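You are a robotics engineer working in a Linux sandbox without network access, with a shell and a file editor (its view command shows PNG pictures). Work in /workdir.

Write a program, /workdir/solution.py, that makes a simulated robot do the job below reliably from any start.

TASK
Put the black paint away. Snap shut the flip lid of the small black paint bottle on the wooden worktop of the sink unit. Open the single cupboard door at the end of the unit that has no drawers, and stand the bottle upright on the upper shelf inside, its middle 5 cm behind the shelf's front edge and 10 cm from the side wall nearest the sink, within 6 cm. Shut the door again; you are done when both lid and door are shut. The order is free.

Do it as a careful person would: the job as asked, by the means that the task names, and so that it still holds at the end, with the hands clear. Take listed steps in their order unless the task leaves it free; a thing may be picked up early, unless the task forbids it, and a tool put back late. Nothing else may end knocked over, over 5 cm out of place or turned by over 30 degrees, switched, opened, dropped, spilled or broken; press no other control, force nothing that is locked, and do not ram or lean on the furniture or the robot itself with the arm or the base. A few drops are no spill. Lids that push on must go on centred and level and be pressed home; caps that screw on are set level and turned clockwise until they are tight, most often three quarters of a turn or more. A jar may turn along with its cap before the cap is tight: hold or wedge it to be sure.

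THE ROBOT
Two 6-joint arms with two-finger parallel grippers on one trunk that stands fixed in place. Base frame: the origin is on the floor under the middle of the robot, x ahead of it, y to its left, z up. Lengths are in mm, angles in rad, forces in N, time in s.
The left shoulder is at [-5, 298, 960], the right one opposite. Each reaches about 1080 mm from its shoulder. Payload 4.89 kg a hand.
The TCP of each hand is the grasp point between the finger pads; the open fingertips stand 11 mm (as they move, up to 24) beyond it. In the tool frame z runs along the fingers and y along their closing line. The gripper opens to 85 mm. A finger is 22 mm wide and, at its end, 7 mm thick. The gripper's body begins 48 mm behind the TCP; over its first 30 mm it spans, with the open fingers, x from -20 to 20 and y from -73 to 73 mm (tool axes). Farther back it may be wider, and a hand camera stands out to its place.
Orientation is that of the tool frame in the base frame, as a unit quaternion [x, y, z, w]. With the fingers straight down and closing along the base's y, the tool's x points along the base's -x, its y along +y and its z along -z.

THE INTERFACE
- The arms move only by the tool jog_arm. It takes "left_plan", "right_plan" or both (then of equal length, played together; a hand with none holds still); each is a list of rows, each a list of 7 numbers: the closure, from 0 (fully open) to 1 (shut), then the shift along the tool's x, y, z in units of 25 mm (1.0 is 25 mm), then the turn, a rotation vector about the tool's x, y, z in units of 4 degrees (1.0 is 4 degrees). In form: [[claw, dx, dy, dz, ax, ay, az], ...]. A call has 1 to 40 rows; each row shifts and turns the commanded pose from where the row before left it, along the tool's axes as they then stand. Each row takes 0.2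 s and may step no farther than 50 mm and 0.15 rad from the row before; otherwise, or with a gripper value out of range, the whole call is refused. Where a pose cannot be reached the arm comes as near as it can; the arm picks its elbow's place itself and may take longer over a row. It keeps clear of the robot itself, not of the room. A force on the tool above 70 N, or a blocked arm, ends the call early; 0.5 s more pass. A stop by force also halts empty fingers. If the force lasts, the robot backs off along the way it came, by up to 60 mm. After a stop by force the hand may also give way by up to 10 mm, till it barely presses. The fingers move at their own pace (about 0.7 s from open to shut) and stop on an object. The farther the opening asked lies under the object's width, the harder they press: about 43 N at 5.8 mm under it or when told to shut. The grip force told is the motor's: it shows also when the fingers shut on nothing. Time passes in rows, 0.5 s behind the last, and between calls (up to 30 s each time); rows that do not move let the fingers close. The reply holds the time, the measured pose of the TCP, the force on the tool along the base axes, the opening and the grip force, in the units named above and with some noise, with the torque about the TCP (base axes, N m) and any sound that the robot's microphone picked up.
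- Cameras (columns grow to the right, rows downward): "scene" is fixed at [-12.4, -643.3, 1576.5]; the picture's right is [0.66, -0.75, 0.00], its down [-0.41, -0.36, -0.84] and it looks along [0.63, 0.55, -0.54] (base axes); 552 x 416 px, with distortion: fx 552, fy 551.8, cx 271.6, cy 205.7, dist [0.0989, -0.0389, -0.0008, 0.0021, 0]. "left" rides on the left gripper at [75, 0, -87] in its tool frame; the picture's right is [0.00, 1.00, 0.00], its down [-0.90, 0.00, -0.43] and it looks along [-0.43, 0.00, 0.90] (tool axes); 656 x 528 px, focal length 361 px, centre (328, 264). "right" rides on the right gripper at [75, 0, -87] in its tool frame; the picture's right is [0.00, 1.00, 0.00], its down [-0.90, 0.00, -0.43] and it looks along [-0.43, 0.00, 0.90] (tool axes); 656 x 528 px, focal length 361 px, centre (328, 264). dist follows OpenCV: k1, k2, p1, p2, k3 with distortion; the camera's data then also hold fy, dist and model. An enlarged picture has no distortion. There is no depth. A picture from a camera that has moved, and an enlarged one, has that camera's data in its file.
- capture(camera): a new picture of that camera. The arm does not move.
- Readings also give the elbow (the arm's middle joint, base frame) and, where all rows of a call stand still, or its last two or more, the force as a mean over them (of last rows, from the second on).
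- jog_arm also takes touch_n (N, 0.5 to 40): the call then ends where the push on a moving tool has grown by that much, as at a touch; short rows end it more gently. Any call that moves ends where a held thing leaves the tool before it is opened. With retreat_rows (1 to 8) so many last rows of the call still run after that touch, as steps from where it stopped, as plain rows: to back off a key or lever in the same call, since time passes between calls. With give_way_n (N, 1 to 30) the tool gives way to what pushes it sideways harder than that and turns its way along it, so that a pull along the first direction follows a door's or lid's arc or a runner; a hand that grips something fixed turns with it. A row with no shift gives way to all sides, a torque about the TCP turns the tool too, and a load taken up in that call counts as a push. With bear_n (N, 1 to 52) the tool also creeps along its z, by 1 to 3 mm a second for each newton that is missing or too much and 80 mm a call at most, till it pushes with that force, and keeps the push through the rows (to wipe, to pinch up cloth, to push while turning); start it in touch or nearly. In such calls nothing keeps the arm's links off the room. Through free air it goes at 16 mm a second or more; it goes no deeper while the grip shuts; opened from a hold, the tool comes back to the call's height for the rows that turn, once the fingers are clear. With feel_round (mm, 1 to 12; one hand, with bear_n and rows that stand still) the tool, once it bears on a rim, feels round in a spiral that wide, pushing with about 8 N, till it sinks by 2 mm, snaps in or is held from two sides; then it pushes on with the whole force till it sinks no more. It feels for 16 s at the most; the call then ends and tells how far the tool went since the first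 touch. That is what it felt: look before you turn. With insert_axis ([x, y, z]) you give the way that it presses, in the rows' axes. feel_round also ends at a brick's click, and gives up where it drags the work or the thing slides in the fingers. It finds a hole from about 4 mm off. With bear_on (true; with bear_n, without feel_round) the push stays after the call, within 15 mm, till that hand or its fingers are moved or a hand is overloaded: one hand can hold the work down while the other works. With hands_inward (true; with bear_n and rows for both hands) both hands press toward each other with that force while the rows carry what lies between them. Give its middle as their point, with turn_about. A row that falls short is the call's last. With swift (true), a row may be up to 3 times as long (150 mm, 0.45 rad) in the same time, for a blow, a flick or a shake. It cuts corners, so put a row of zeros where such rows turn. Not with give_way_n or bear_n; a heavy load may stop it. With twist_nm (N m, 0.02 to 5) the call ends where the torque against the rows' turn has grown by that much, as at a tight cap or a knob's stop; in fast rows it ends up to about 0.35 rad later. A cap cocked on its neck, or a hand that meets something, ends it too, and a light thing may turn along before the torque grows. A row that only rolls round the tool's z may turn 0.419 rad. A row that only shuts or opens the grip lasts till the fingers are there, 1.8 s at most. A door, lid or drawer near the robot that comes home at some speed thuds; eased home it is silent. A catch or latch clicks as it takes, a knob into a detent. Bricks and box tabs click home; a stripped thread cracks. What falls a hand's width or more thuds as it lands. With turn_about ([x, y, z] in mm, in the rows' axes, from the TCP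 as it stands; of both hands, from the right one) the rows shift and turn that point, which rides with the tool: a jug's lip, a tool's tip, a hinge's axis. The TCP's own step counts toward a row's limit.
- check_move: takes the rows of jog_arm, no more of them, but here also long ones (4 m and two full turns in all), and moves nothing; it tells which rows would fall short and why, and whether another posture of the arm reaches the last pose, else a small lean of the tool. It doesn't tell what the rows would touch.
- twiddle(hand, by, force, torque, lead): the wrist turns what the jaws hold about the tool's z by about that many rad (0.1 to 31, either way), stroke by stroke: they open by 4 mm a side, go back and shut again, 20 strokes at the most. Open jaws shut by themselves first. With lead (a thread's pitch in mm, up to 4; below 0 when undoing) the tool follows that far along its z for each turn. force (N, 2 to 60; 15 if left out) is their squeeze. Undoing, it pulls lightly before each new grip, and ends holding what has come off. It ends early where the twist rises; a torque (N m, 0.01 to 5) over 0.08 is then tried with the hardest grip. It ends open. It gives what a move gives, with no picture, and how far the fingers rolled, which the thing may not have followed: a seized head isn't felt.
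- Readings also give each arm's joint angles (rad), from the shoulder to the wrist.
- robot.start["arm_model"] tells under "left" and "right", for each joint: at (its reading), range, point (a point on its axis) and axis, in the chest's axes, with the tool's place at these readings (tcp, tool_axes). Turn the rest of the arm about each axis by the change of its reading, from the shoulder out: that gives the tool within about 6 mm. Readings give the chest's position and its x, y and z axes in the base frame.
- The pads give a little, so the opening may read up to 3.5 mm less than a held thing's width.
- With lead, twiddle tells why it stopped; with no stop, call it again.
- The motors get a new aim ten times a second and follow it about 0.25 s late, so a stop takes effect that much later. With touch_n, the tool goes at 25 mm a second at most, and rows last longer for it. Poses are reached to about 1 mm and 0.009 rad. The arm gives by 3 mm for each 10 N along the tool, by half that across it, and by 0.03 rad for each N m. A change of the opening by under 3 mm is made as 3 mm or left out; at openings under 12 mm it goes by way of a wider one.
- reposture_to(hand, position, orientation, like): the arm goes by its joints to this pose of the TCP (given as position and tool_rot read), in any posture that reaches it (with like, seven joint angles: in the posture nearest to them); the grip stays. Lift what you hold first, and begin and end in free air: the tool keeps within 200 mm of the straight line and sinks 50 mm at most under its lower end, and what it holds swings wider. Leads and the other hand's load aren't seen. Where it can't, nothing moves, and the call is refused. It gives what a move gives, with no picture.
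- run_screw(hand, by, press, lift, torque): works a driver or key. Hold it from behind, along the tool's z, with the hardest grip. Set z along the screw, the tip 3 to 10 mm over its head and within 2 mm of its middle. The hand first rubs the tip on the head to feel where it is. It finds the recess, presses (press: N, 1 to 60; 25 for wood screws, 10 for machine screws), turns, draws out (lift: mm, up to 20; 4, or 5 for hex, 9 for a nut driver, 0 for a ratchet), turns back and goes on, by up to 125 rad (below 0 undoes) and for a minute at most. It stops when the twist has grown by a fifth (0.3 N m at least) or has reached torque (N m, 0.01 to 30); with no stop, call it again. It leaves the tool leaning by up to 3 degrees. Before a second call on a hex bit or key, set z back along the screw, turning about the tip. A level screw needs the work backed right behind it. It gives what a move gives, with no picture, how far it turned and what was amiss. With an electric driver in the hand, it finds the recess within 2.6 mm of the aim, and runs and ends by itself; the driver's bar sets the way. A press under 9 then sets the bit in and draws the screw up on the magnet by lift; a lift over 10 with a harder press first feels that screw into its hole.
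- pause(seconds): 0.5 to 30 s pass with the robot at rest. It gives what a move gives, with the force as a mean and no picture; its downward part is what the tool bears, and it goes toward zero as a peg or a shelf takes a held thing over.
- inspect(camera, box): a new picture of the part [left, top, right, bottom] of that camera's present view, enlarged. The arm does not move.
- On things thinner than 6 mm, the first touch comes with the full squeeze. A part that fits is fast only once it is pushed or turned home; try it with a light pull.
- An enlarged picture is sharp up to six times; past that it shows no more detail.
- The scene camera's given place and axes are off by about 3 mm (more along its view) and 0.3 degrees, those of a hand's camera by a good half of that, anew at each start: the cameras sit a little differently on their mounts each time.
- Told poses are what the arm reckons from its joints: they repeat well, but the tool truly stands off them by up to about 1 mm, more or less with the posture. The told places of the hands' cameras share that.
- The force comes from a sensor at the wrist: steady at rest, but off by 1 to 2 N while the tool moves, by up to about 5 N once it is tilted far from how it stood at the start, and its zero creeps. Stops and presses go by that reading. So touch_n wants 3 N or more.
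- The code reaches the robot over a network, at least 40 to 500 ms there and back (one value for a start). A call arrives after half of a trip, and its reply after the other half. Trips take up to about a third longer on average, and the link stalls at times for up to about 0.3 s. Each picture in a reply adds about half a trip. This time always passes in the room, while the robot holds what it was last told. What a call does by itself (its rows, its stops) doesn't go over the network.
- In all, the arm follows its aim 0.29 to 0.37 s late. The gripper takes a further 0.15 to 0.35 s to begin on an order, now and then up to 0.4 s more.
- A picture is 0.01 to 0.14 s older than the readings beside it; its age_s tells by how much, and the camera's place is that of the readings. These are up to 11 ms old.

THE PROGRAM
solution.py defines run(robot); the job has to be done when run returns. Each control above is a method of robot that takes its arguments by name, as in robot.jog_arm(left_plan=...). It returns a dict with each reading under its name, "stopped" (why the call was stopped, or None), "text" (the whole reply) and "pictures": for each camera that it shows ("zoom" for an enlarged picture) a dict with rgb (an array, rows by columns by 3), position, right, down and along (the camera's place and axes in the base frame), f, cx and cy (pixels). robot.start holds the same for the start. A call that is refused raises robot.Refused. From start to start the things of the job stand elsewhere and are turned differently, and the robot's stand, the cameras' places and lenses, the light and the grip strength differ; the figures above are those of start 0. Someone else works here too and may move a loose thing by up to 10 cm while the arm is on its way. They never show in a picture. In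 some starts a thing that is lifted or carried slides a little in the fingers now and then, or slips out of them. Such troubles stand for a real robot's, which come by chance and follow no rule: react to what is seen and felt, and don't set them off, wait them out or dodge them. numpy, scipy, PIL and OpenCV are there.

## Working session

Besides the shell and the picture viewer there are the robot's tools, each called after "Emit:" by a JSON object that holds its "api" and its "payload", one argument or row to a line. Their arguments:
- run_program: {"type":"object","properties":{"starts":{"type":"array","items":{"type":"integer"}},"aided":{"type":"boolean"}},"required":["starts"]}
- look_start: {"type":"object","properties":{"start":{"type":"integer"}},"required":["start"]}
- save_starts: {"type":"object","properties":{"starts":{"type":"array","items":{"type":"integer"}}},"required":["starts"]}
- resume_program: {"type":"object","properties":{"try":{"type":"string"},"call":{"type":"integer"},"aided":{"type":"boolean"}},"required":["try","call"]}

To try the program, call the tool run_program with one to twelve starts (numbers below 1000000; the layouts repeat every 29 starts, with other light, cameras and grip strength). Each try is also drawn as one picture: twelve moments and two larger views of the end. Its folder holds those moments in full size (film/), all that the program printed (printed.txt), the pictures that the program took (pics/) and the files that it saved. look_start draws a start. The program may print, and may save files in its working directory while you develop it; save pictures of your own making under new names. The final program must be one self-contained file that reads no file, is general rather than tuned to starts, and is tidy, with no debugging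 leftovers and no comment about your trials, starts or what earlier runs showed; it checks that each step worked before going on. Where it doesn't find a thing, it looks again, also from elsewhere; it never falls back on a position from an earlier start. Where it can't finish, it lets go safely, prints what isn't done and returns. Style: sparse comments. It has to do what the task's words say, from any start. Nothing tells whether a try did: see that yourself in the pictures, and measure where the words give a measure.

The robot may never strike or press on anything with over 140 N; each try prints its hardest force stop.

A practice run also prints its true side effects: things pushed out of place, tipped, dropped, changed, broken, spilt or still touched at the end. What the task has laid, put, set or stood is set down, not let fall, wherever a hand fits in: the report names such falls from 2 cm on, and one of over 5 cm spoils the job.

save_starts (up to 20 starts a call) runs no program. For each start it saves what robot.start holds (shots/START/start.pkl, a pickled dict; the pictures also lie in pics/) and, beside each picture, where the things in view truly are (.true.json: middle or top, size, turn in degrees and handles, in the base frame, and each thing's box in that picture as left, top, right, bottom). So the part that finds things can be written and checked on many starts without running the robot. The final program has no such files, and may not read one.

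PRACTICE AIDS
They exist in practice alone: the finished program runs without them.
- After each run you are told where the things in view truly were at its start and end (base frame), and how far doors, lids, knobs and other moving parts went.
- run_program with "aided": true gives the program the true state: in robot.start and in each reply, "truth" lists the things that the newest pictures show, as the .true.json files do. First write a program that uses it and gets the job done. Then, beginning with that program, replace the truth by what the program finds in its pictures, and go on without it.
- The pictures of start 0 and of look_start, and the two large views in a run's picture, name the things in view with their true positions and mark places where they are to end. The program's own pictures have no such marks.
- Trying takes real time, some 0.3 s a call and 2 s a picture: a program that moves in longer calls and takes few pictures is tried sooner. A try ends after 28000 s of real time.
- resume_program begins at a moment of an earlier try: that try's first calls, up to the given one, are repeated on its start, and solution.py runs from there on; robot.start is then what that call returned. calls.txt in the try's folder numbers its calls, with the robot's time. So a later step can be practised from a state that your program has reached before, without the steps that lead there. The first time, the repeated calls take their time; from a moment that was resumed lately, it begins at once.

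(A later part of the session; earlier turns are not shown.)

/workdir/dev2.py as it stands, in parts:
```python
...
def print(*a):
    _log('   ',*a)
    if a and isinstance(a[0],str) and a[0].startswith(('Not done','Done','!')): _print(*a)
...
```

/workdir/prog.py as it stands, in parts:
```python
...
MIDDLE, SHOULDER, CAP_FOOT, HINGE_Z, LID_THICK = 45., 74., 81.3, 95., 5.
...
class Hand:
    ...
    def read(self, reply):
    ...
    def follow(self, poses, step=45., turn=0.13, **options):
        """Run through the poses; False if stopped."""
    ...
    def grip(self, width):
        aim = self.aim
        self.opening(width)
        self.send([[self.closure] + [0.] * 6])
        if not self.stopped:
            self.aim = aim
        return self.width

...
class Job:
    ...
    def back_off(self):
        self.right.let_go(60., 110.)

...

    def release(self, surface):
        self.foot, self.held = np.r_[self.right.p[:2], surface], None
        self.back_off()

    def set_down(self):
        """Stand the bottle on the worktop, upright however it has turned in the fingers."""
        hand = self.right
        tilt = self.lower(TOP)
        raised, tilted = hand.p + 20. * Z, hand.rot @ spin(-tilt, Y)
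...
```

```bash
cd /workdir && sed -n 760,1300p prog.py
```

```text
        hinge = self.face_hinge(bearing(self.left.base - self.foot) - 5., ahead - 48., ahead + 28.)
        for _ in range(2):
            clicked = self.fold_lid(hinge)
            _, angle = read_hinge([(self.right.look(), self.foot)], [hinge], np.arange(0., 121., 2.))
            if angle <= (6. if clicked else 2.):
                self.undone.discard("shutting the lid")
                return self.back_off()
        self.back_off()
        self.lose("the lid does not snap shut")

    # The door

    def take(self, grasp, thickness, squeeze):
        hand = self.left
        p, rot = self.unit.swung(self.door, *grasp)
        hand.go((p - 70. * rot[:, 2], rot), (p - 30. * rot[:, 2], rot))
        hand.follow([(p, rot)], touch_n=10.)
        return abs(hand.grip(squeeze) - thickness) < 3.5

    def swing(self, grasp, goal):
        """Lead the door to goal degrees, giving way to its arc, and slowly near the catch."""
        angles = np.r_[np.arange(0., 4., 0.5), np.arange(4., 40., 2.), np.arange(40., 95., 3.)]
        low, high = sorted((self.door, goal))
        between = angles[(angles > low + 0.3) & (angles < high - 0.3)][::1 if goal > self.door else -1]
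        self.left.follow([self.unit.swung(deg, *grasp) for deg in (*between, goal)], give_way_n=10.)
        self.door = wrap(bearing(grasp[0]) - bearing(self.unit.local(self.left.p)))

    def look_down_on_door(self):
        self.left.opening(85.)
        self.left.go(self.unit.swung(self.ajar, TOP_EDGE[0] + 90. * Z, TOP_EDGE[1]))
        self.door = read_door(self.left.look(), self.unit)

    def leave_top_edge(self):
        self.by_top_edge = False
        self.left.let_go(85., 90.)
        self.look_down_on_door()

    def down_to_handle(self):
        self.left.opening(55.)
        self.left.go(self.unit.swung(max(self.door, self.ajar), *OVER_HANDLE))

    def up_from_handle(self):
        self.left.let_go(55., 70.)
        self.left.go(self.unit.swung(max(self.door, self.ajar), *OVER_HANDLE))
        self.look_down_on_door()

    def open_door(self):
        """Pull it ajar by the handle; from there on the hand has room only at its top edge."""
        room = self.unit.origin[0] - ROBOT_FRONT
        wide = min(80., np.degrees(np.arcsin(min(1., room / DOOR_WIDTH))))
        self.ajar = min(36., wide / 2.)
        for _ in range(3):
            self.down_to_handle()
            if self.take(HANDLE, BAR_WIDTH, 0.):
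                self.undone.add("shutting the door")
                self.swing(HANDLE, self.ajar)
            self.up_from_handle()
            if self.door > self.ajar - 6.:
                break
        else:
            raise Failed("the door does not open")
        for _ in range(3):
            self.by_top_edge = self.take(TOP_EDGE, DOOR_THICK, 14.)
            if self.by_top_edge:
                self.swing(TOP_EDGE, wide)
                if self.door > wide - 8. and self.left.width > DOOR_THICK - 2.:
                    return
            self.leave_top_edge()
        raise Failed("the door does not open wide")

    def shut_door(self):
        hand = self.left
        self.swing(TOP_EDGE, self.ajar)
        self.leave_top_edge()
        for push in (10., 25., 40.):
            self.down_to_handle()
            if self.take(HANDLE, BAR_WIDTH, 0.):
                hand.clicks = 0
                self.swing(HANDLE, 0.)
                hand.follow([(hand.p + 25. * self.unit.rot[:, 0], hand.rot)], step=2., touch_n=push)
                gap = BAR[0] - self.unit.local(hand.p)[0]
                if gap < 12. if hand.clicks else gap < 6. and push > 20.:
                    self.undone.discard("shutting the door")
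            self.up_from_handle()
            if self.door:
                self.undone.add("shutting the door")
            elif "shutting the door" not in self.undone:
                return self.rest_left()
        raise Failed("the door does not shut")

    # The shelf

    def place_pose(self, goal):
        """Spot, heading and pitch to stand the bottle as it sits in the fingers; None if the arm cannot."""
        pitch = 3. if abs(self.upright - 3.) < 5. else np.clip(self.upright, -15., 15.)
        if abs(pitch - self.upright) > LEAN - 2.:
            return None
        nearer = max(0., 2.2 * (pitch - 10.5))
        for dx, dy in ((0., 0.), (8., 5.), (12., 15.), (16., 26.), (22., 34.)):
            spot = goal - self.unit.rot @ [max(dx, nearer), dy, 0.]
            for heading in self.unit.yaw + np.array([12., 20.]):
                if all(self.right.reaches(*before(spot, heading, pitch, up)) for up in (40., 100.)):
                    return spot, heading, pitch
        return None

    def stand_on_shelf(self, goal):
        self.review_hold()
        for _ in range(2):
            place = self.place_pose(goal)
            if place is None:
                break
            self.carry(before(*place, self.held + 35.), step=25.)
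            if abs(self.lower(SHELF_Z)) < LEAN:
                return self.release(SHELF_Z)
        self.take_back()
        self.lose("the hand cannot stand the bottle upright on the shelf")

    def shelve(self):
        hand, unit = self.right, self.unit
        goal = unit.at(SHELF_FRONT + 50., SIDE_WALL + 100., SHELF_Z)
        self.bring_near(62.)
        self.pick_up(unit.yaw + 10., 3., 42.)
        _, y, z = unit.local(hand.p)
        try:
            self.carry((unit.at(-125., y, z), hand.aim[1]), before(goal, unit.yaw + 12., 3., 90., 205.))
            self.stand_on_shelf(goal)
        except Lost:
            if unit.local(hand.p)[0] < SHELF_FRONT:
                self.withdraw()
                raise
            self.back_off()
        self.check_shelf(goal)
        self.withdraw()

    def check_shelf(self, goal):
        hand = self.right
        for shift in ([0., 0., 0.], [-40., 25., 50.]):
            hand.opening(85.)
            hand.go((hand.p + self.unit.rot @ shift, hand.rot))
            foot = find_standing(hand.look(), goal, (80., 80.))
            if foot is not None and np.linalg.norm(foot - goal) < 55.:
                return self.undone.discard("shelving the bottle")
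        raise Failed("the bottle does not stand in its place")

    def withdraw(self):
        """Take the right hand out of the cupboard and up past the worktop's edge."""
        hand, unit = self.right, self.unit
        x, y, z = unit.local(hand.p)
        if z < TOP:
            hand.go((unit.at(min(x, -150.), min(y, -430.), z + 20.), hand.rot),
                    (unit.at(-200., -600., TOP + 90.), hand.rot))

    # The whole

    def persist(self, step):
        for _ in range(4):
            with contextlib.suppress(Lost):
                return step()
        return step()

    def work(self):
        self.survey()
        self.persist(self.shut_lid)
        self.rest_right()
        self.open_door()
        self.persist(self.shelve)
        self.rest_right()
        self.shut_door()

    def free_right(self):
        """Put down on the worktop what the hand still holds, and draw it back."""
        if self.held is not None:
            self.take_back()
        if self.right.width < 50.:
            self.back_off()
        self.withdraw()
        self.rest_right()

    def wind_up(self, troubles):
        if self.unit is None:
            return
        with contextlib.suppress(*troubles):
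            self.free_right()
            if self.by_top_edge:
                self.shut_door()
        with contextlib.suppress(*troubles):
            if self.left.width < 50.:
                self.left.let_go(55., 70.)


def run(robot):
    job, troubles = Job(robot), (Failed, robot.Refused)
    try:
        job.work()
        print("Done: lid shut, bottle on the shelf, door shut.")
    except troubles as trouble:
        job.wind_up(troubles)
        print(f"Not done: {', '.join(sorted(job.undone))} ({trouble}).")
```

```bash
cd /workdir && cat src/scenD.py; cat dev2.py; cat rep2.py; cat mont.py; ls runs | tail -20; cat runs/028_start16/calls.txt | sed -n 40,80p
```

```text
_rv=Job.review_hold
def _v(self):
    who=[x.function for x in _insp.stack(0)[1:4]]
    seen=self.__dict__.setdefault('seen',set())
    key=tuple(who[:2])
    if who[0]=='pick_up' and key not in seen:
        seen.add(key); print('! stage slide',key)
        self.right.grip(38.); print('!',self.right.grip(0.))
    _rv(self)
Job.review_hold=_v


import pickle, time, inspect as _insp
_print=print
def _log(*a):
    with open('log.txt','a') as f: _print(*a,file=f)
def print(*a):
    _log('   ',*a)
    if a and isinstance(a[0],str) and a[0].startswith(('Not done','Done','!')): _print(*a)
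def _tap(name):
    fn=globals()[name]
    def f(*a):
        r=fn(*a); print(name,_insp.stack(0)[1].function,r,*([a[1]] if name=='find_standing' else [])); return r
    globals()[name]=f
for _n in ('find_standing','find_lying','read_hinge','read_door','refine_front'): _tap(_n)
_lose=Job.lose
def _l(self,how):
    print('! lost:',how,self.unit.local(self.right.p)); _lose(self,how)
Job.lose=_l
class _Spy:
    def __init__(s,robot):
        s._r=robot; s.start=robot.start; s.Refused=robot.Refused; s._n=0; s._log=[]; s._t=time.process_time()
    def __getattr__(s,name):
        def f(**k):
            cpu=time.process_time()-s._t
            r=getattr(s._r,name)(**k); s._n+=1; s._t=time.process_time()
            fn=[x.function for x in _insp.stack(0)[1:] if x.function not in('send','follow','go','run','<module>','look','<listcomp>','_run_code','_run_module_as_main')][:2]
            cpu=f' cpu{cpu:.1f}' if cpu>1 else ''
            if name in('capture','inspect'):
                p=list(r['pictures'].values())[0]
                s._log.append(dict(call=s._n,cam=k['camera'],fn=fn,pic={a:b for a,b in p.items() if a!='rgb'},last=getattr(s,'_last',None)))
                pickle.dump(s._log,open('log.pkl','wb'))
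                _log(f'#{s._n} pic{len(s._log)} {k["camera"]}',*fn,cpu)
            elif 'left_position' in r:
                s._last={a:b for a,b in r.items() if a.startswith(('left','right'))}
                h=k.get('hand') or ('left' if 'left_plan' in k else 'right')
                ex=[l[:130] for l in r['text'].split('\n') if not l.startswith(('left_','right_','chest','clock')) and 'joints allow' not in l]
                _log(f'#{s._n}',*fn,h[0],r['clock'],r[h+'_position'],'F',r[h+'_contact_force'],'w',r[h+'_gripper_width'],r[h+'_gripper_force'],*ex,cpu)
            return r
        return f
_run=run
def run(robot):
    np.set_printoptions(precision=1,suppress=True,linewidth=200)
    _run(_Spy(robot))
_rh=Job.review_hold
def _r(self):
    _rh(self); print('read_hold',_insp.stack(0)[1].function.replace('_',''),np.array([self.held,pitch_of(self.right.rot)-self.upright]))
Job.review_hold=_r
import sys,glob,re,numpy as np
for r in sorted(glob.glob(f'runs/{sys.argv[1]}_*'),key=lambda s:int(s.split('start')[1])):
    t=open(r+'/log.txt').read().replace('float64','')
    num=lambda l:np.array([float(x) for x in re.findall(r'-?\d+\.?\d*(?:e-?\d+)?',l)])
    L=t.split('\n'); g=lambda k:[num(l) for l in L if l.startswith('    '+k)]
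    sh=g('find_standing check_shelf'); u=g('refine_front')[0]
    print(r[5:],'hinge',(u[:2]+[42,-23]).round(),'hold',[f'{h[0]:.0f}/{h[1]:.0f}' for h in g('read_hold')],'lid',[f'{l[1]:.0f}' for l in g('read_hinge shut_lid')],'strokes',len(g('read_hinge face'))-1,
      'clk',t.count('heard: click'),'shelf',[(s[:3]-s[3:])[:2].round(0).tolist() for s in sh if len(s)==6],'door',[round(float(x[0])) for x in g('read_door')],'reach',t.count('out of reach'),set(re.findall(r'heard: (?!click )[a-z, ]+',t)) or '',[l.strip() for l in L if l.startswith(('    !','    Not'))] or '')
import sys
from PIL import Image, ImageDraw
out=sys.argv[1]; cols=int(sys.argv[2]); w=int(sys.argv[3]); fs=sys.argv[4:]
h=int(w*0.805)
W=Image.new('RGB',(cols*w,((len(fs)+cols-1)//cols)*h))
for i,f in enumerate(fs):
    im=Image.open(f).convert('RGB'); s=min(w/im.width,h/im.height); im=im.resize((int(im.width*s),int(im.height*s)),Image.LANCZOS)
    ImageDraw.Draw(im).text((3,3),f.replace('runs/','').replace('pics/',''),fill=(255,255,0))
    W.paste(im,((i%cols)*w,(i//cols)*h))
W.save(out)
026_start254219
026_start266628
026_start300997
026_start318111
026_start319301
026_start400962
026_start412418
026_start6270
026_start684285
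026_start848311
027_start0
027_start11
027_start12
027_start16
027_start2
027_start3
028_start12
028_start15
028_start16
028_start2
40 81.2 s jog_arm
41 84.8 s jog_arm
42 86.7 s jog_arm
43 86.9 s capture
44 88.5 s jog_arm
45 88.7 s capture
46 90.2 s jog_arm
47 93.4 s jog_arm
48 94.9 s jog_arm
49 96.3 s jog_arm
50 98.0 s jog_arm
51 98.1 s capture
52 100.8 s jog_arm
53 101.8 s jog_arm
54 102.0 s capture
55 105.1 s jog_arm
56 107.0 s jog_arm
57 108.4 s jog_arm
58 108.6 s capture
59 109.8 s jog_arm
60 111.8 s jog_arm
61 112.9 s jog_arm
62 113.0 s capture
63 116.6 s jog_arm
64 116.8 s capture
65 119.8 s jog_arm
66 120.0 s capture
67 122.9 s jog_arm
68 126.5 s jog_arm
69 128.6 s jog_arm
70 130.2 s jog_arm
71 131.3 s jog_arm
72 131.5 s capture
73 135.0 s jog_arm
74 137.1 s jog_arm
75 139.2 s jog_arm
76 141.2 s jog_arm
77 146.9 s jog_arm
78 148.3 s jog_arm
79 149.9 s jog_arm
80 151.4 s jog_arm
```

```bash
cd /workdir && ls runs/028_start16/pics | head -60; cat runs/028_start16/log.txt | cut -c1-260 | sed -n 45,80p
```

```text
000_left.json
000_left.png
000_right.json
000_right.png
000_scene.json
000_scene.png
002_left.json
002_left.png
007_right.json
007_right.png
009_right.json
009_right.png
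011_right.json
011_right.png
014_right.json
014_right.png
020_right.json
020_right.png
028_right.json
028_right.png
047_left.json
047_left.png
055_right.json
055_right.png
057_right.json
057_right.png
065_right.json
065_right.png
069_right.json
069_right.png
074_right.json
074_right.png
078_right.json
078_right.png
081_right.json
081_right.png
083_right.json
083_right.png
091_left.json
091_left.png
106_left.json
106_left.png
    read_door look_down_on_door 36.20000000000003
#38 take open_door l 76.4 [550.2, 61.6, 888.6] F [0.4, 0.0, 0.3] w 85.3 0.0 
#39 take open_door l 78.4 [550.0, 62.3, 859.7] F [0.3, -0.7, 1.0] w 85.3 0.0 
#40 grip take l 81.2 [549.8, 62.4, 859.7] F [0.3, -0.6, 1.6] w 17.9 26.5 
#41 swing open_door l 84.8 [430.1, 227.7, 859.3] F [2.5, 0.1, 2.7] w 17.9 27.0 
#42 close_in pick_up r 86.7 [587.6, -278.8, 1004.4] F [-2.6, -2.3, 0.8] w 85.3 0.1 
#43 pic9 right close_in pick_up 
    find_standing close_in [ 701.6 -255.6  910. ] [ 699.9 -258.4  910. ]
#44 close_in pick_up r 88.5 [637.9, -267.4, 961.1] F [-3.5, -1.9, 1.3] w 85.3 0.1 
#45 pic10 right close_in pick_up 
    find_standing close_in [ 701.9 -256.   910. ] [ 701.6 -255.6  910. ]
#46 close_in pick_up r 90.2 [702.2, -255.9, 951.5] F [-3.8, -2.6, 1.5] w 85.3 0.2 
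#47 grip clasp r 93.4 [701.9, -256.0, 951.6] F [-4.1, -2.7, 1.2] w 32.8 42.7 
#48 carry pick_up r 94.9 [701.6, -256.4, 992.0] F [-3.5, -2.2, 0.2] w 32.8 42.4 
    ! stage slide ('pick_up', 'shelve')
#49 grip _v r 96.3 [701.6, -256.3, 992.2] F [-4.0, -2.4, 1.1] w 38.5 0.1 
#50 grip _v r 98.0 [702.2, -256.5, 996.5] F [-4.2, -2.5, 9.8] w 25.2 44.7 
    ! 25.2
#51 pic11 right review_hold _r 
    read_hold v [87.  -3.1]
#52 lower set_down r 100.8 [702.2, -256.4, 996.5] F [-3.7, -2.3, 1.6] w 25.2 44.9 stopped in row 3 (right hand): the force on the tool changed by as much as was asked; the commanded pose now lies on the row's lin  cpu1.3
#53 grip check_hold r 101.8 [702.0, -256.4, 996.5] F [-3.9, -2.0, 0.8] w 25.2 45.0 
#54 pic12 right review_hold _r 
    read_hold v [87.5 -3. ]
#55 grip let_go r 105.1 [702.1, -256.4, 996.4] F [-3.8, -1.9, 0.2] w 60.3 0.0  cpu1.4
#56 let_go back_off r 107.0 [593.7, -275.3, 1002.0] F [-3.3, -2.0, 0.5] w 60.3 0.1 
#57 close_in pick_up r 108.4 [589.2, -276.2, 1004.5] F [-2.5, -2.3, -0.1] w 85.3 0.0 
#58 pic13 right close_in pick_up 
    find_standing close_in None [ 702.  -256.4  910. ]
#59 close_in pick_up r 109.8 [590.0, -276.7, 1003.2] F [-2.5, -2.0, 0.0] w 85.3 0.0 
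    ! lost: the bottle is no longer where it was [-130.5 -585.9 1003.2]
#60 overlook find_bottle r 111.8 [461.2, -109.9, 1130.7] F [-2.2, -1.7, 1.0] w 85.3 0.0 heard: thud 
#61 overlook find_bottle r 112.9 [460.7, -111.0, 1129.8] F [-2.1, -1.8, 0.4] w 85.3 0.0 
#62 pic14 right overlook find_bottle 
    find_standing find_bottle None [ 870.2 -110.3  910. ]
    find_lying find_bottle None
```

```bash
cd /workdir && python mont.py /tmp/m.png 2 700 runs/028_start16/pics/057_right.png runs/028_start16/pics/065_right.png runs/028_start16/pics/069_right.png runs/028_start16/pics/074_right.png
```

```text
(no output)
```

View /tmp/m.png

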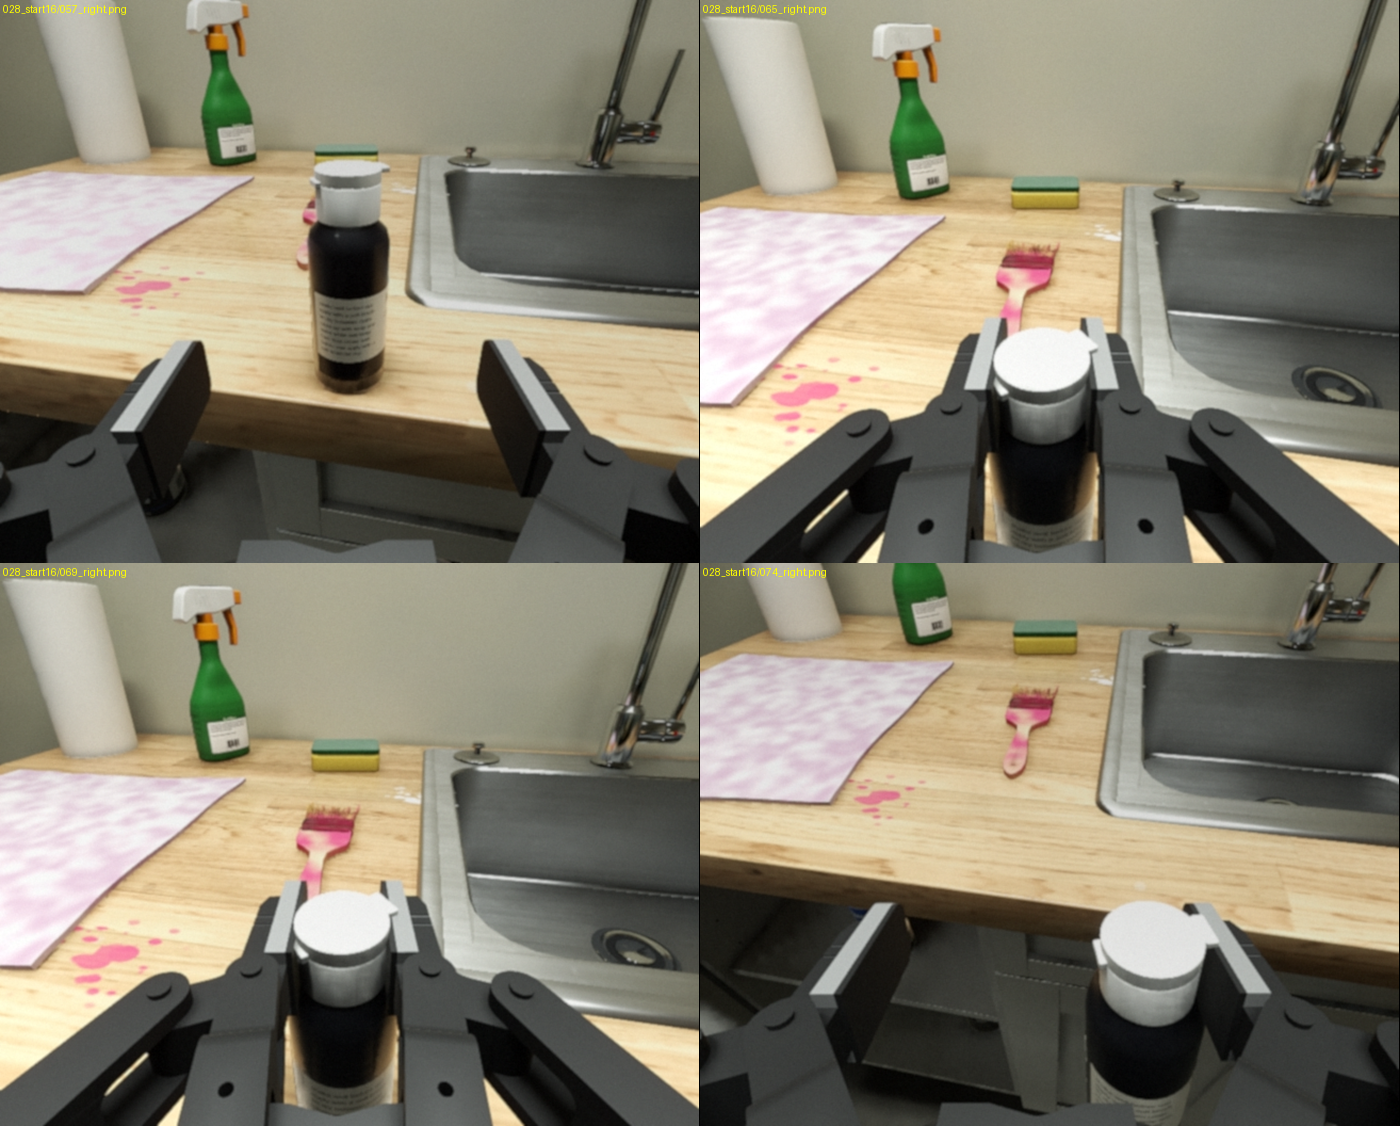

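```bash
cd /workdir && cp prog.py prog_028.py && python - <<'E'
s=open('prog.py').read()
old='''    def release(self, surface):
        self.foot, self.held = np.r_[self.right.p[:2], surface], None
        self.back_off()
'''
new='''    def release(self, surface):
        hand, by_cap = self.right, self.held > SHOULDER
        self.foot, self.held = np.r_[hand.p[:2], surface], None
        if by_cap:  # get the fingers out from under the lid's tab
            hand.grip(41.)
            hand.follow([(self.foot + 58. * Z, hand.rot)], step=3., touch_n=8.)
        self.back_off()
'''
assert old in s
open('prog.py','w').write(s.replace(old,new))
E
cat prog.py dev2.py src/scenD.py > solution.py
```

```text
(no output)
```

Emit:
{"api": "run_program", "payload": {
  "starts": [16,2,12,15,3,7]
}}

```text
start 16: the program ran to its end; ended at 192 s after 102 calls; force stops 0; side effects: none; picture: runs/029_start16/film.png
truly, at the start (base frame, mm): black paint flip lid middle [717.0, -245.0, 1016.0], turned to 110.0 degrees (shut 0.0, open 165.0); wash-up unit cupboard door middle [727.0, 58.0, 510.0], turned to 0.0 degrees (shut 0.0, open 94.0); black paint bottle middle [702.0, -260.0, 956.0], turned -45.0 degrees; black paint bottle's cap middle [702.0, -260.0, 999.0], turned -45.0 degrees
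truly, at the end (base frame, mm): wash-up unit cupboard door middle [727.0, 58.0, 510.0], turned to 0.0 degrees (shut 0.0, open 94.0)
truly, parts that move: black paint flip lid turns from 0 (shut) to 165 (open) degrees: 110 at the start, -0 to 110 on the way, -0 at the end; wash-up unit cupboard door turns from 0 (shut) to 94 (open) degrees: 0 at the start, 0 to 76.1 on the way, 0 at the end; left wash-up unit sink cupboard door turns from 0 (shut) to 94 (open) degrees: 0 at the start, 0 to 0 on the way, 0 at the end
! stage slide ('pick_up', 'shelve')
! 25.2
Done: lid shut, bottle on the shelf, door shut.

start 2: the program ran to its end; ended at 263 s after 143 calls; force stops 0; side effects: none; picture: runs/029_start2/film.png
truly, at the start (base frame, mm): black paint flip lid middle [782.0, -166.0, 1016.0], turned to 110.0 degrees (shut 0.0, open 165.0); wash-up unit cupboard door middle [777.0, 108.0, 510.0], turned to 0.0 degrees (shut 0.0, open 94.0); black paint bottle middle [798.0, -151.0, 956.0], turned 132.0 degrees; black paint bottle's cap middle [798.0, -151.0, 999.0], turned 132.0 degrees
truly, at the end (base frame, mm): wash-up unit cupboard door middle [777.0, 108.0, 510.0], turned to 0.0 degrees (shut 0.0, open 94.0)
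truly, parts that move: black paint flip lid turns from 0 (shut) to 165 (open) degrees: 110 at the start, -0 to 110 on the way, -0 at the end; wash-up unit cupboard door turns from 0 (shut) to 94 (open) degrees: 0 at the start, 0 to 80.2 on the way, 0 at the end; left wash-up unit sink cupboard door turns from 0 (shut) to 94 (open) degrees: 0 at the start, 0 to 0 on the way, 0 at the end; plant sprayer trigger turns from 0 (shut) to 20 (open) degrees: -0 at the start, -0 to -0 on the way, -0 at the end
! stage slide ('pick_up', 'bring_near')
! 0.0
! lost: the bottle slipped out of the fingers [   3.4 -507.9  999.6]
! stage slide ('pick_up', 'shelve')
! 25.3
Done: lid shut, bottle on the shelf, door shut.

start 12: the program ran to its end; ended at 226 s after 140 calls; force stops 0; side effects: none; picture: runs/029_start12/film.png
truly, at the start (base frame, mm): black paint flip lid middle [726.0, -184.0, 1016.0], turned to 110.0 degrees (shut 0.0, open 165.0); wash-up unit cupboard door middle [727.0, 58.0, 510.0], turned to 0.0 degrees (shut 0.0, open 94.0); black paint bottle middle [748.0, -184.0, 956.0], turned 91.0 degrees; black paint bottle's cap middle [748.0, -184.0, 999.0], turned 91.0 degrees
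truly, at the end (base frame, mm): wash-up unit cupboard door middle [727.0, 57.0, 510.0], turned to 0.0 degrees (shut 0.0, open 94.0)
truly, parts that move: black paint flip lid turns from 0 (shut) to 165 (open) degrees: 110 at the start, -0 to 110 on the way, -0 at the end; wash-up unit cupboard door turns from 0 (shut) to 94 (open) degrees: 0 at the start, 0 to 75.8 on the way, 0 at the end; left wash-up unit sink cupboard door turns from 0 (shut) to 94 (open) degrees: 0 at the start, 0 to 0 on the way, 0 at the end
! stage slide ('pick_up', 'bring_near')
! 27.5
! stage slide ('pick_up', 'shelve')
! 25.2
Done: lid shut, bottle on the shelf, door shut.

start 15: the program ran to its end; ended at 243 s after 142 calls; force stops 0; side effects: none; picture: runs/029_start15/film.png
truly, at the start (base frame, mm): black paint flip lid middle [818.0, -74.0, 1016.0], turned to 110.0 degrees (shut 0.0, open 165.0); wash-up unit cupboard door middle [777.0, 158.0, 510.0], turned to 0.0 degrees (shut 0.0, open 94.0); black paint bottle middle [799.0, -64.0, 956.0], turned -117.0 degrees; black paint bottle's cap middle [799.0, -64.0, 999.0], turned -117.0 degrees
truly, at the end (base frame, mm): wash-up unit cupboard door middle [777.0, 158.0, 510.0], turned to 0.0 degrees (shut 0.0, open 94.0)
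truly, parts that move: black paint flip lid turns from 0 (shut) to 165 (open) degrees: 110 at the start, -0 to 110 on the way, -0 at the end; wash-up unit cupboard door turns from 0 (shut) to 94 (open) degrees: 0 at the start, 0 to 79.9 on the way, 0 at the end; left wash-up unit sink cupboard door turns from 0 (shut) to 94 (open) degrees: 0 at the start, 0 to 0 on the way, 0 at the end
! stage slide ('pick_up', 'bring_near')
! 28.1
! stage slide ('pick_up', 'shelve')
! 25.2
Done: lid shut, bottle on the shelf, door shut.

start 3: the program ran to its end; ended at 245 s after 120 calls; force stops 0; side effects: none; picture: runs/029_start3/film.png
truly, at the start (base frame, mm): black paint flip lid middle [748.0, -165.0, 1016.0], turned to 110.0 degrees (shut 0.0, open 165.0); wash-up unit cupboard door middle [777.0, 208.0, 510.0], turned to 0.0 degrees (shut 0.0, open 94.0); black paint bottle middle [770.0, -165.0, 956.0], turned 90.0 degrees; black paint bottle's cap middle [770.0, -165.0, 999.0], turned 90.0 degrees
truly, at the end (base frame, mm): wash-up unit cupboard door middle [777.0, 208.0, 510.0], turned to 0.0 degrees (shut 0.0, open 94.0)
truly, parts that move: black paint flip lid turns from 0 (shut) to 165 (open) degrees: 110 at the start, -0 to 110 on the way, -0 at the end; wash-up unit cupboard door turns from 0 (shut) to 94 (open) degrees: 0 at the start, 0 to 79.6 on the way, 0 at the end; left wash-up unit sink cupboard door turns from 0 (shut) to 94 (open) degrees: 0 at the start, 0 to 0 on the way, 0 at the end
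! stage slide ('pick_up', 'shelve')
! 0.0
! lost: the bottle slipped out of the fingers [-124.4 -622.1  991.7]
Done: lid shut, bottle on the shelf, door shut.

start 7: the program ran to its end; ended at 225 s after 126 calls; force stops 0; side effects: none; picture: runs/029_start7/film.png
truly, at the start (base frame, mm): black paint flip lid middle [773.0, -150.0, 1016.0], turned to 110.0 degrees (shut 0.0, open 165.0); wash-up unit cupboard door middle [777.0, 158.0, 510.0], turned to 0.0 degrees (shut 0.0, open 94.0); black paint bottle middle [754.0, -161.0, 956.0], turned -61.0 degrees; black paint bottle's cap middle [754.0, -161.0, 999.0], turned -61.0 degrees
truly, at the end (base frame, mm): wash-up unit cupboard door middle [777.0, 157.0, 510.0], turned to 0.0 degrees (shut 0.0, open 94.0)
truly, parts that move: black paint flip lid turns from 0 (shut) to 165 (open) degrees: 110 at the start, -0 to 110 on the way, -0 at the end; wash-up unit cupboard door turns from 0 (shut) to 94 (open) degrees: 0 at the start, 0 to 80.1 on the way, 0 at the end; left wash-up unit sink cupboard door turns from 0 (shut) to 94 (open) degrees: 0 at the start, 0 to 0 on the way, 0 at the end
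! stage slide ('pick_up', 'shelve')
! 25.2
Done: lid shut, bottle on the shelf, door shut.
```

```bash
cd /workdir && python rep2.py 029; grep -n -A14 "stage slide" runs/029_start16/log.txt | cut -c1-200
```

```text
029_start2 hinge [769. 358.] hold ['50/-0', '46/0', '88/0', '88/1', '42/0', '42/-0', '49/-2'] lid ['0'] strokes 2 clk 2 shelf [[-3.0, 0.0]] door [36, 36, 0] reach 0  ["! stage slide ('pick_up', 'bring_near')", '! 0.0', '! lost: the bottle slipped out of the fingers [   3.4 -507.9  999.6]', "! stage slide ('pick_up', 'shelve')", '! 25.3']
029_start3 hinge [768. 456.] hold ['42/0', '46/-0', '40/-1', '40/0', '40/-1'] lid ['0'] strokes 2 clk 2 shelf [[1.0, -0.0]] door [36, 36, 0] reach 0  ["! stage slide ('pick_up', 'shelve')", '! 0.0', '! lost: the bottle slipped out of the fingers [-124.4 -622.1  991.7]']
029_start7 hinge [769. 409.] hold ['86/-2', '86/-2', '42/-0', '42/0', '42/-0'] lid ['0'] strokes 5 clk 2 shelf [[-2.0, 0.0]] door [36, 36, 0] reach 0  ["! stage slide ('pick_up', 'shelve')", '! 25.2']
029_start12 hinge [718. 310.] hold ['90/0', '90/0', '51/0', '51/0', '87/-0', '87/-0', '42/0', '44/-1', '44/-4'] lid ['0'] strokes 2 clk 2 shelf [[-1.0, -0.0]] door [36, 36, 0] reach 0  ["! stage slide ('pick_up', 'bring_near')", '! 27.5', "! stage slide ('pick_up', 'shelve')", '! 25.2']
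029_start15 hinge [769. 408.] hold ['90/1', '89/0', '48/0', '48/0', '84/-2', '85/-3', '40/-0', '40/0', '40/-1'] lid ['0'] strokes 3 clk 2 shelf [[3.0, -0.0]] door [36, 36, 0] reach 0  ["! stage slide ('pick_up', 'bring_near')", '! 28.1', "! stage slide ('pick_up', 'shelve')", '! 25.2']
029_start16 hinge [719. 309.] hold ['87/-2', '88/1', '42/-0', '42/0', '42/-0'] lid ['2'] strokes 1 clk 2 shelf [[-2.0, 1.0]] door [36, 36, 0] reach 0  ["! stage slide ('pick_up', 'shelve')", '! 25.2']
63:    ! stage slide ('pick_up', 'shelve')
64-#53 grip _v r 101.0 [700.6, -256.7, 992.1] F [-3.5, -2.0, 0.9] w 37.7 0.0 
65-#54 grip _v r 102.6 [701.1, -256.9, 996.6] F [-3.7, -2.9, 11.4] w 25.2 45.0 
66-    ! 25.2
67-#55 pic11 right review_hold _r 
68-    read_hold v [87.  -2.3]
69-#56 lower set_down r 105.4 [701.1, -256.9, 996.7] F [-3.9, -2.2, 1.8] w 25.2 45.0 stopped in row 3 (right hand): the force on the tool changed by as much as was asked; the commanded pose now lies o
70-#57 grip check_hold r 106.4 [701.4, -256.8, 996.8] F [-3.1, -2.3, 4.0] w 25.2 45.4 
71-#58 pic12 right review_hold _r 
72-    read_hold v [87.5  1.1]
73-#59 grip release r 109.4 [700.9, -257.3, 996.5] F [-3.8, -2.1, 1.1] w 41.1 0.1  cpu1.3
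74-#60 release set_down r 112.3 [701.0, -257.1, 967.3] F [-3.4, -2.2, 1.5] w 41.1 0.0 
75-#61 grip let_go r 113.9 [701.0, -257.1, 967.3] F [-3.5, -2.1, 1.6] w 60.3 0.1 
76-#62 let_go back_off r 115.8 [592.9, -276.0, 973.4] F [-3.2, -2.1, 1.3] w 60.3 0.1 
77-#63 close_in pick_up r 117.0 [588.9, -277.0, 1004.2] F [-2.8, -2.0, 0.5] w 85.3 0.1 
```

```bash
cd /workdir && cat src/scenA.py && cat prog.py dev2.py src/scenA.py > solution.py
```

```text
_survey=Job.survey
def _s(self):
    _survey(self)
    rng=np.random.default_rng(int(abs(self.right.robot.start['pictures']['scene']['position'][0])*1000))
    self.find_bottle(); old=self.foot.copy(); x,y,_=self.unit.local(old)
    for _ in range(500):
        d=100*level(rng.uniform(-110,110)); nx,ny=x+d[0],y+d[1]
        if nx<-22: continue
        if nx>22 and ny<-575: continue
        if nx>60 and -585<ny<-480: continue
        break
    print('! stage move to',round(nx),round(ny))
    h=bearing(old-self.right.base)
    self.pick_up(h,22.,50.); self.carry(before(self.unit.at(nx,ny,TOP),h,22.,90.)); self.set_down()
    self.overlook(-560.); self.foot=old
Job.survey=_s
```

Emit:
{"api": "run_program", "payload": {
  "starts": [1,5,9,13]
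}}

```text
start 1: the program ran to its end; ended at 228 s after 124 calls; force stops 0; side effects: none; picture: runs/030_start1/film.png
truly, at the start (base frame, mm): black paint flip lid middle [698.0, -235.0, 1016.0], turned to 110.0 degrees (shut 0.0, open 165.0); wash-up unit cupboard door middle [727.0, 158.0, 510.0], turned to 0.0 degrees (shut 0.0, open 94.0); black paint bottle middle [720.0, -235.0, 956.0], turned 90.0 degrees; black paint bottle's cap middle [720.0, -235.0, 999.0], turned 90.0 degrees; rag middle [889.0, 201.0, 913.0], its own corners [[1066.0, 43.0, 914.0], [1045.0, 366.0, 913.0], [723.0, 352.0, 914.0], [743.0, 29.0, 913.0]], 100% lying open
truly, at the end (base frame, mm): wash-up unit cupboard door middle [727.0, 158.0, 510.0], turned to -0.0 degrees (shut 0.0, open 94.0)
truly, parts that move: black paint flip lid turns from 0 (shut) to 165 (open) degrees: 110 at the start, -0 to 110 on the way, -0 at the end; wash-up unit cupboard door turns from 0 (shut) to 94 (open) degrees: 0 at the start, 0 to 77 on the way, -0 at the end; left wash-up unit sink cupboard door turns from 0 (shut) to 94 (open) degrees: 0 at the start, 0 to 0 on the way, 0 at the end
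! stage move to -15 -741
! lost: the bottle is no longer where it was [ -94.3 -684.1 1036.9]
Done: lid shut, bottle on the shelf, door shut.

start 5: the program ran to its end; ended at 208 s after 126 calls; force stops 0; side effects: none; picture: runs/030_start5/film.png
truly, at the start (base frame, mm): black paint flip lid middle [719.0, -72.0, 1016.0], turned to 110.0 degrees (shut 0.0, open 165.0); wash-up unit cupboard door middle [727.0, 158.0, 510.0], turned to 0.0 degrees (shut 0.0, open 94.0); black paint bottle middle [737.0, -61.0, 956.0], turned 121.0 degrees; black paint bottle's cap middle [737.0, -61.0, 999.0], turned 121.0 degrees
truly, at the end (base frame, mm): wash-up unit cupboard door middle [727.0, 157.0, 510.0], turned to 0.0 degrees (shut 0.0, open 94.0)
truly, parts that move: black paint flip lid turns from 0 (shut) to 165 (open) degrees: 110 at the start, -0 to 110 on the way, -0 at the end; wash-up unit cupboard door turns from 0 (shut) to 94 (open) degrees: 0 at the start, 0 to 74.9 on the way, 0 at the end; left wash-up unit sink cupboard door turns from 0 (shut) to 94 (open) degrees: 0 at the start, 0 to 0 on the way, 0 at the end
! stage move to 117 -478
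! lost: the bottle is no longer where it was [ -66.2 -529.6 1036.3]
Done: lid shut, bottle on the shelf, door shut.

start 9: the program ran to its end; ended at 200 s after 123 calls; force stops 0; side effects: none; picture: runs/030_start9/film.png
truly, at the start (base frame, mm): black paint flip lid middle [782.0, -131.0, 1016.0], turned to 110.0 degrees (shut 0.0, open 165.0); wash-up unit cupboard door middle [777.0, 158.0, 510.0], turned to 0.0 degrees (shut 0.0, open 94.0); black paint bottle middle [800.0, -143.0, 956.0], turned 55.0 degrees
truly, at the end (base frame, mm): wash-up unit cupboard door middle [777.0, 158.0, 510.0], turned to -0.0 degrees (shut 0.0, open 94.0)
truly, parts that move: black paint flip lid turns from 0 (shut) to 165 (open) degrees: 110 at the start, -0 to 110 on the way, -0 at the end; wash-up unit cupboard door turns from 0 (shut) to 94 (open) degrees: 0 at the start, 0 to 79.6 on the way, -0 at the end; left wash-up unit sink cupboard door turns from 0 (shut) to 94 (open) degrees: 0 at the start, 0 to 0 on the way, 0 at the end
! stage move to 72 -458
! lost: the bottle is no longer where it was [ -58.2 -599.4 1037. ]
Done: lid shut, bottle on the shelf, door shut.

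start 13: the program ran to its end; ended at 238 s after 125 calls; force stops 0; side effects: none; picture: runs/030_start13/film.png
truly, at the start (base frame, mm): black paint flip lid middle [766.0, -134.0, 1016.0], turned to 110.0 degrees (shut 0.0, open 165.0); wash-up unit cupboard door middle [777.0, 108.0, 510.0], turned to 0.0 degrees (shut 0.0, open 94.0); black paint bottle middle [785.0, -124.0, 956.0], turned 117.0 degrees
truly, at the end (base frame, mm): wash-up unit cupboard door middle [777.0, 108.0, 510.0], turned to -0.0 degrees (shut 0.0, open 94.0)
truly, parts that move: black paint flip lid turns from 0 (shut) to 165 (open) degrees: 110 at the start, -0 to 110 on the way, -0 at the end; wash-up unit cupboard door turns from 0 (shut) to 94 (open) degrees: 0 at the start, 0 to 79.6 on the way, -0 at the end; left wash-up unit sink cupboard door turns from 0 (shut) to 94 (open) degrees: 0 at the start, 0 to 0 on the way, 0 at the end
! stage move to 42 -573
! lost: the bottle is no longer where it was [ -76.  -530.  1036.7]
Done: lid shut, bottle on the shelf, door shut.
```

```bash
cd /workdir && awk 'length>120{print FILENAME": "FNR}' prog.py; python -m pyflakes prog.py 2>&1 | head; python - <<'E'
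import re,ast
s=open('/workdir/prog.py').read()
t=ast.parse(s)
names=set()
for n in ast.walk(t):
    if isinstance(n,(ast.FunctionDef,ast.ClassDef)): names.add(n.name)
for n in t.body:
    if isinstance(n,ast.Assign):
        for x in ast.walk(n.targets[0]):
            if isinstance(x,ast.Name): names.add(x.id)
print('used once only:',[n for n in names if len(re.findall(r'\b'+n+r'\b',s))<2])
print([l.strip() for l in s.split('\n') if '#' in l])
E
cat prog.py dev2.py > solution.py
```

```text
python3.13: No module named pyflakes
used once only: ['run']
["# The unit, in its own frame: origin on the floor under the door's hinge, x inward, y to the left.", '# The bottle, with heights over its foot.', '# The robot.', 'LEAN = 8.  # degrees off upright at which the bottle may still be let go', 'SHALLOW = 11.  # a lying bottle is gripped this far short of its axis, to keep the tips off the worktop', 'LOOKOUTS = -560., -420., -760.  # along the unit', "WRIST_OFFSET = 9.  # degrees between the right arm's plane and the way to its tool", 'ROLL_RANGE = 8., 352.  # of the right hand in the overhead posture', "# Poses of the left hand at the shut door, in the unit's frame.", 'self.foot = None  # where the bottle was last seen standing', 'self.held = None  # how high over its foot the right hand holds it', "self.upright = 0.  # the right hand's pitch that has it upright", '# Finding things', '# Handling the bottle', "if by_cap:  # get the fingers out from under the lid's tab", '# The lid', 'press, depth = (over - 30. * Z, rot), 30.  # the arm gives, so depth sets the force', '# The door', '# The shelf', '# The whole']
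```

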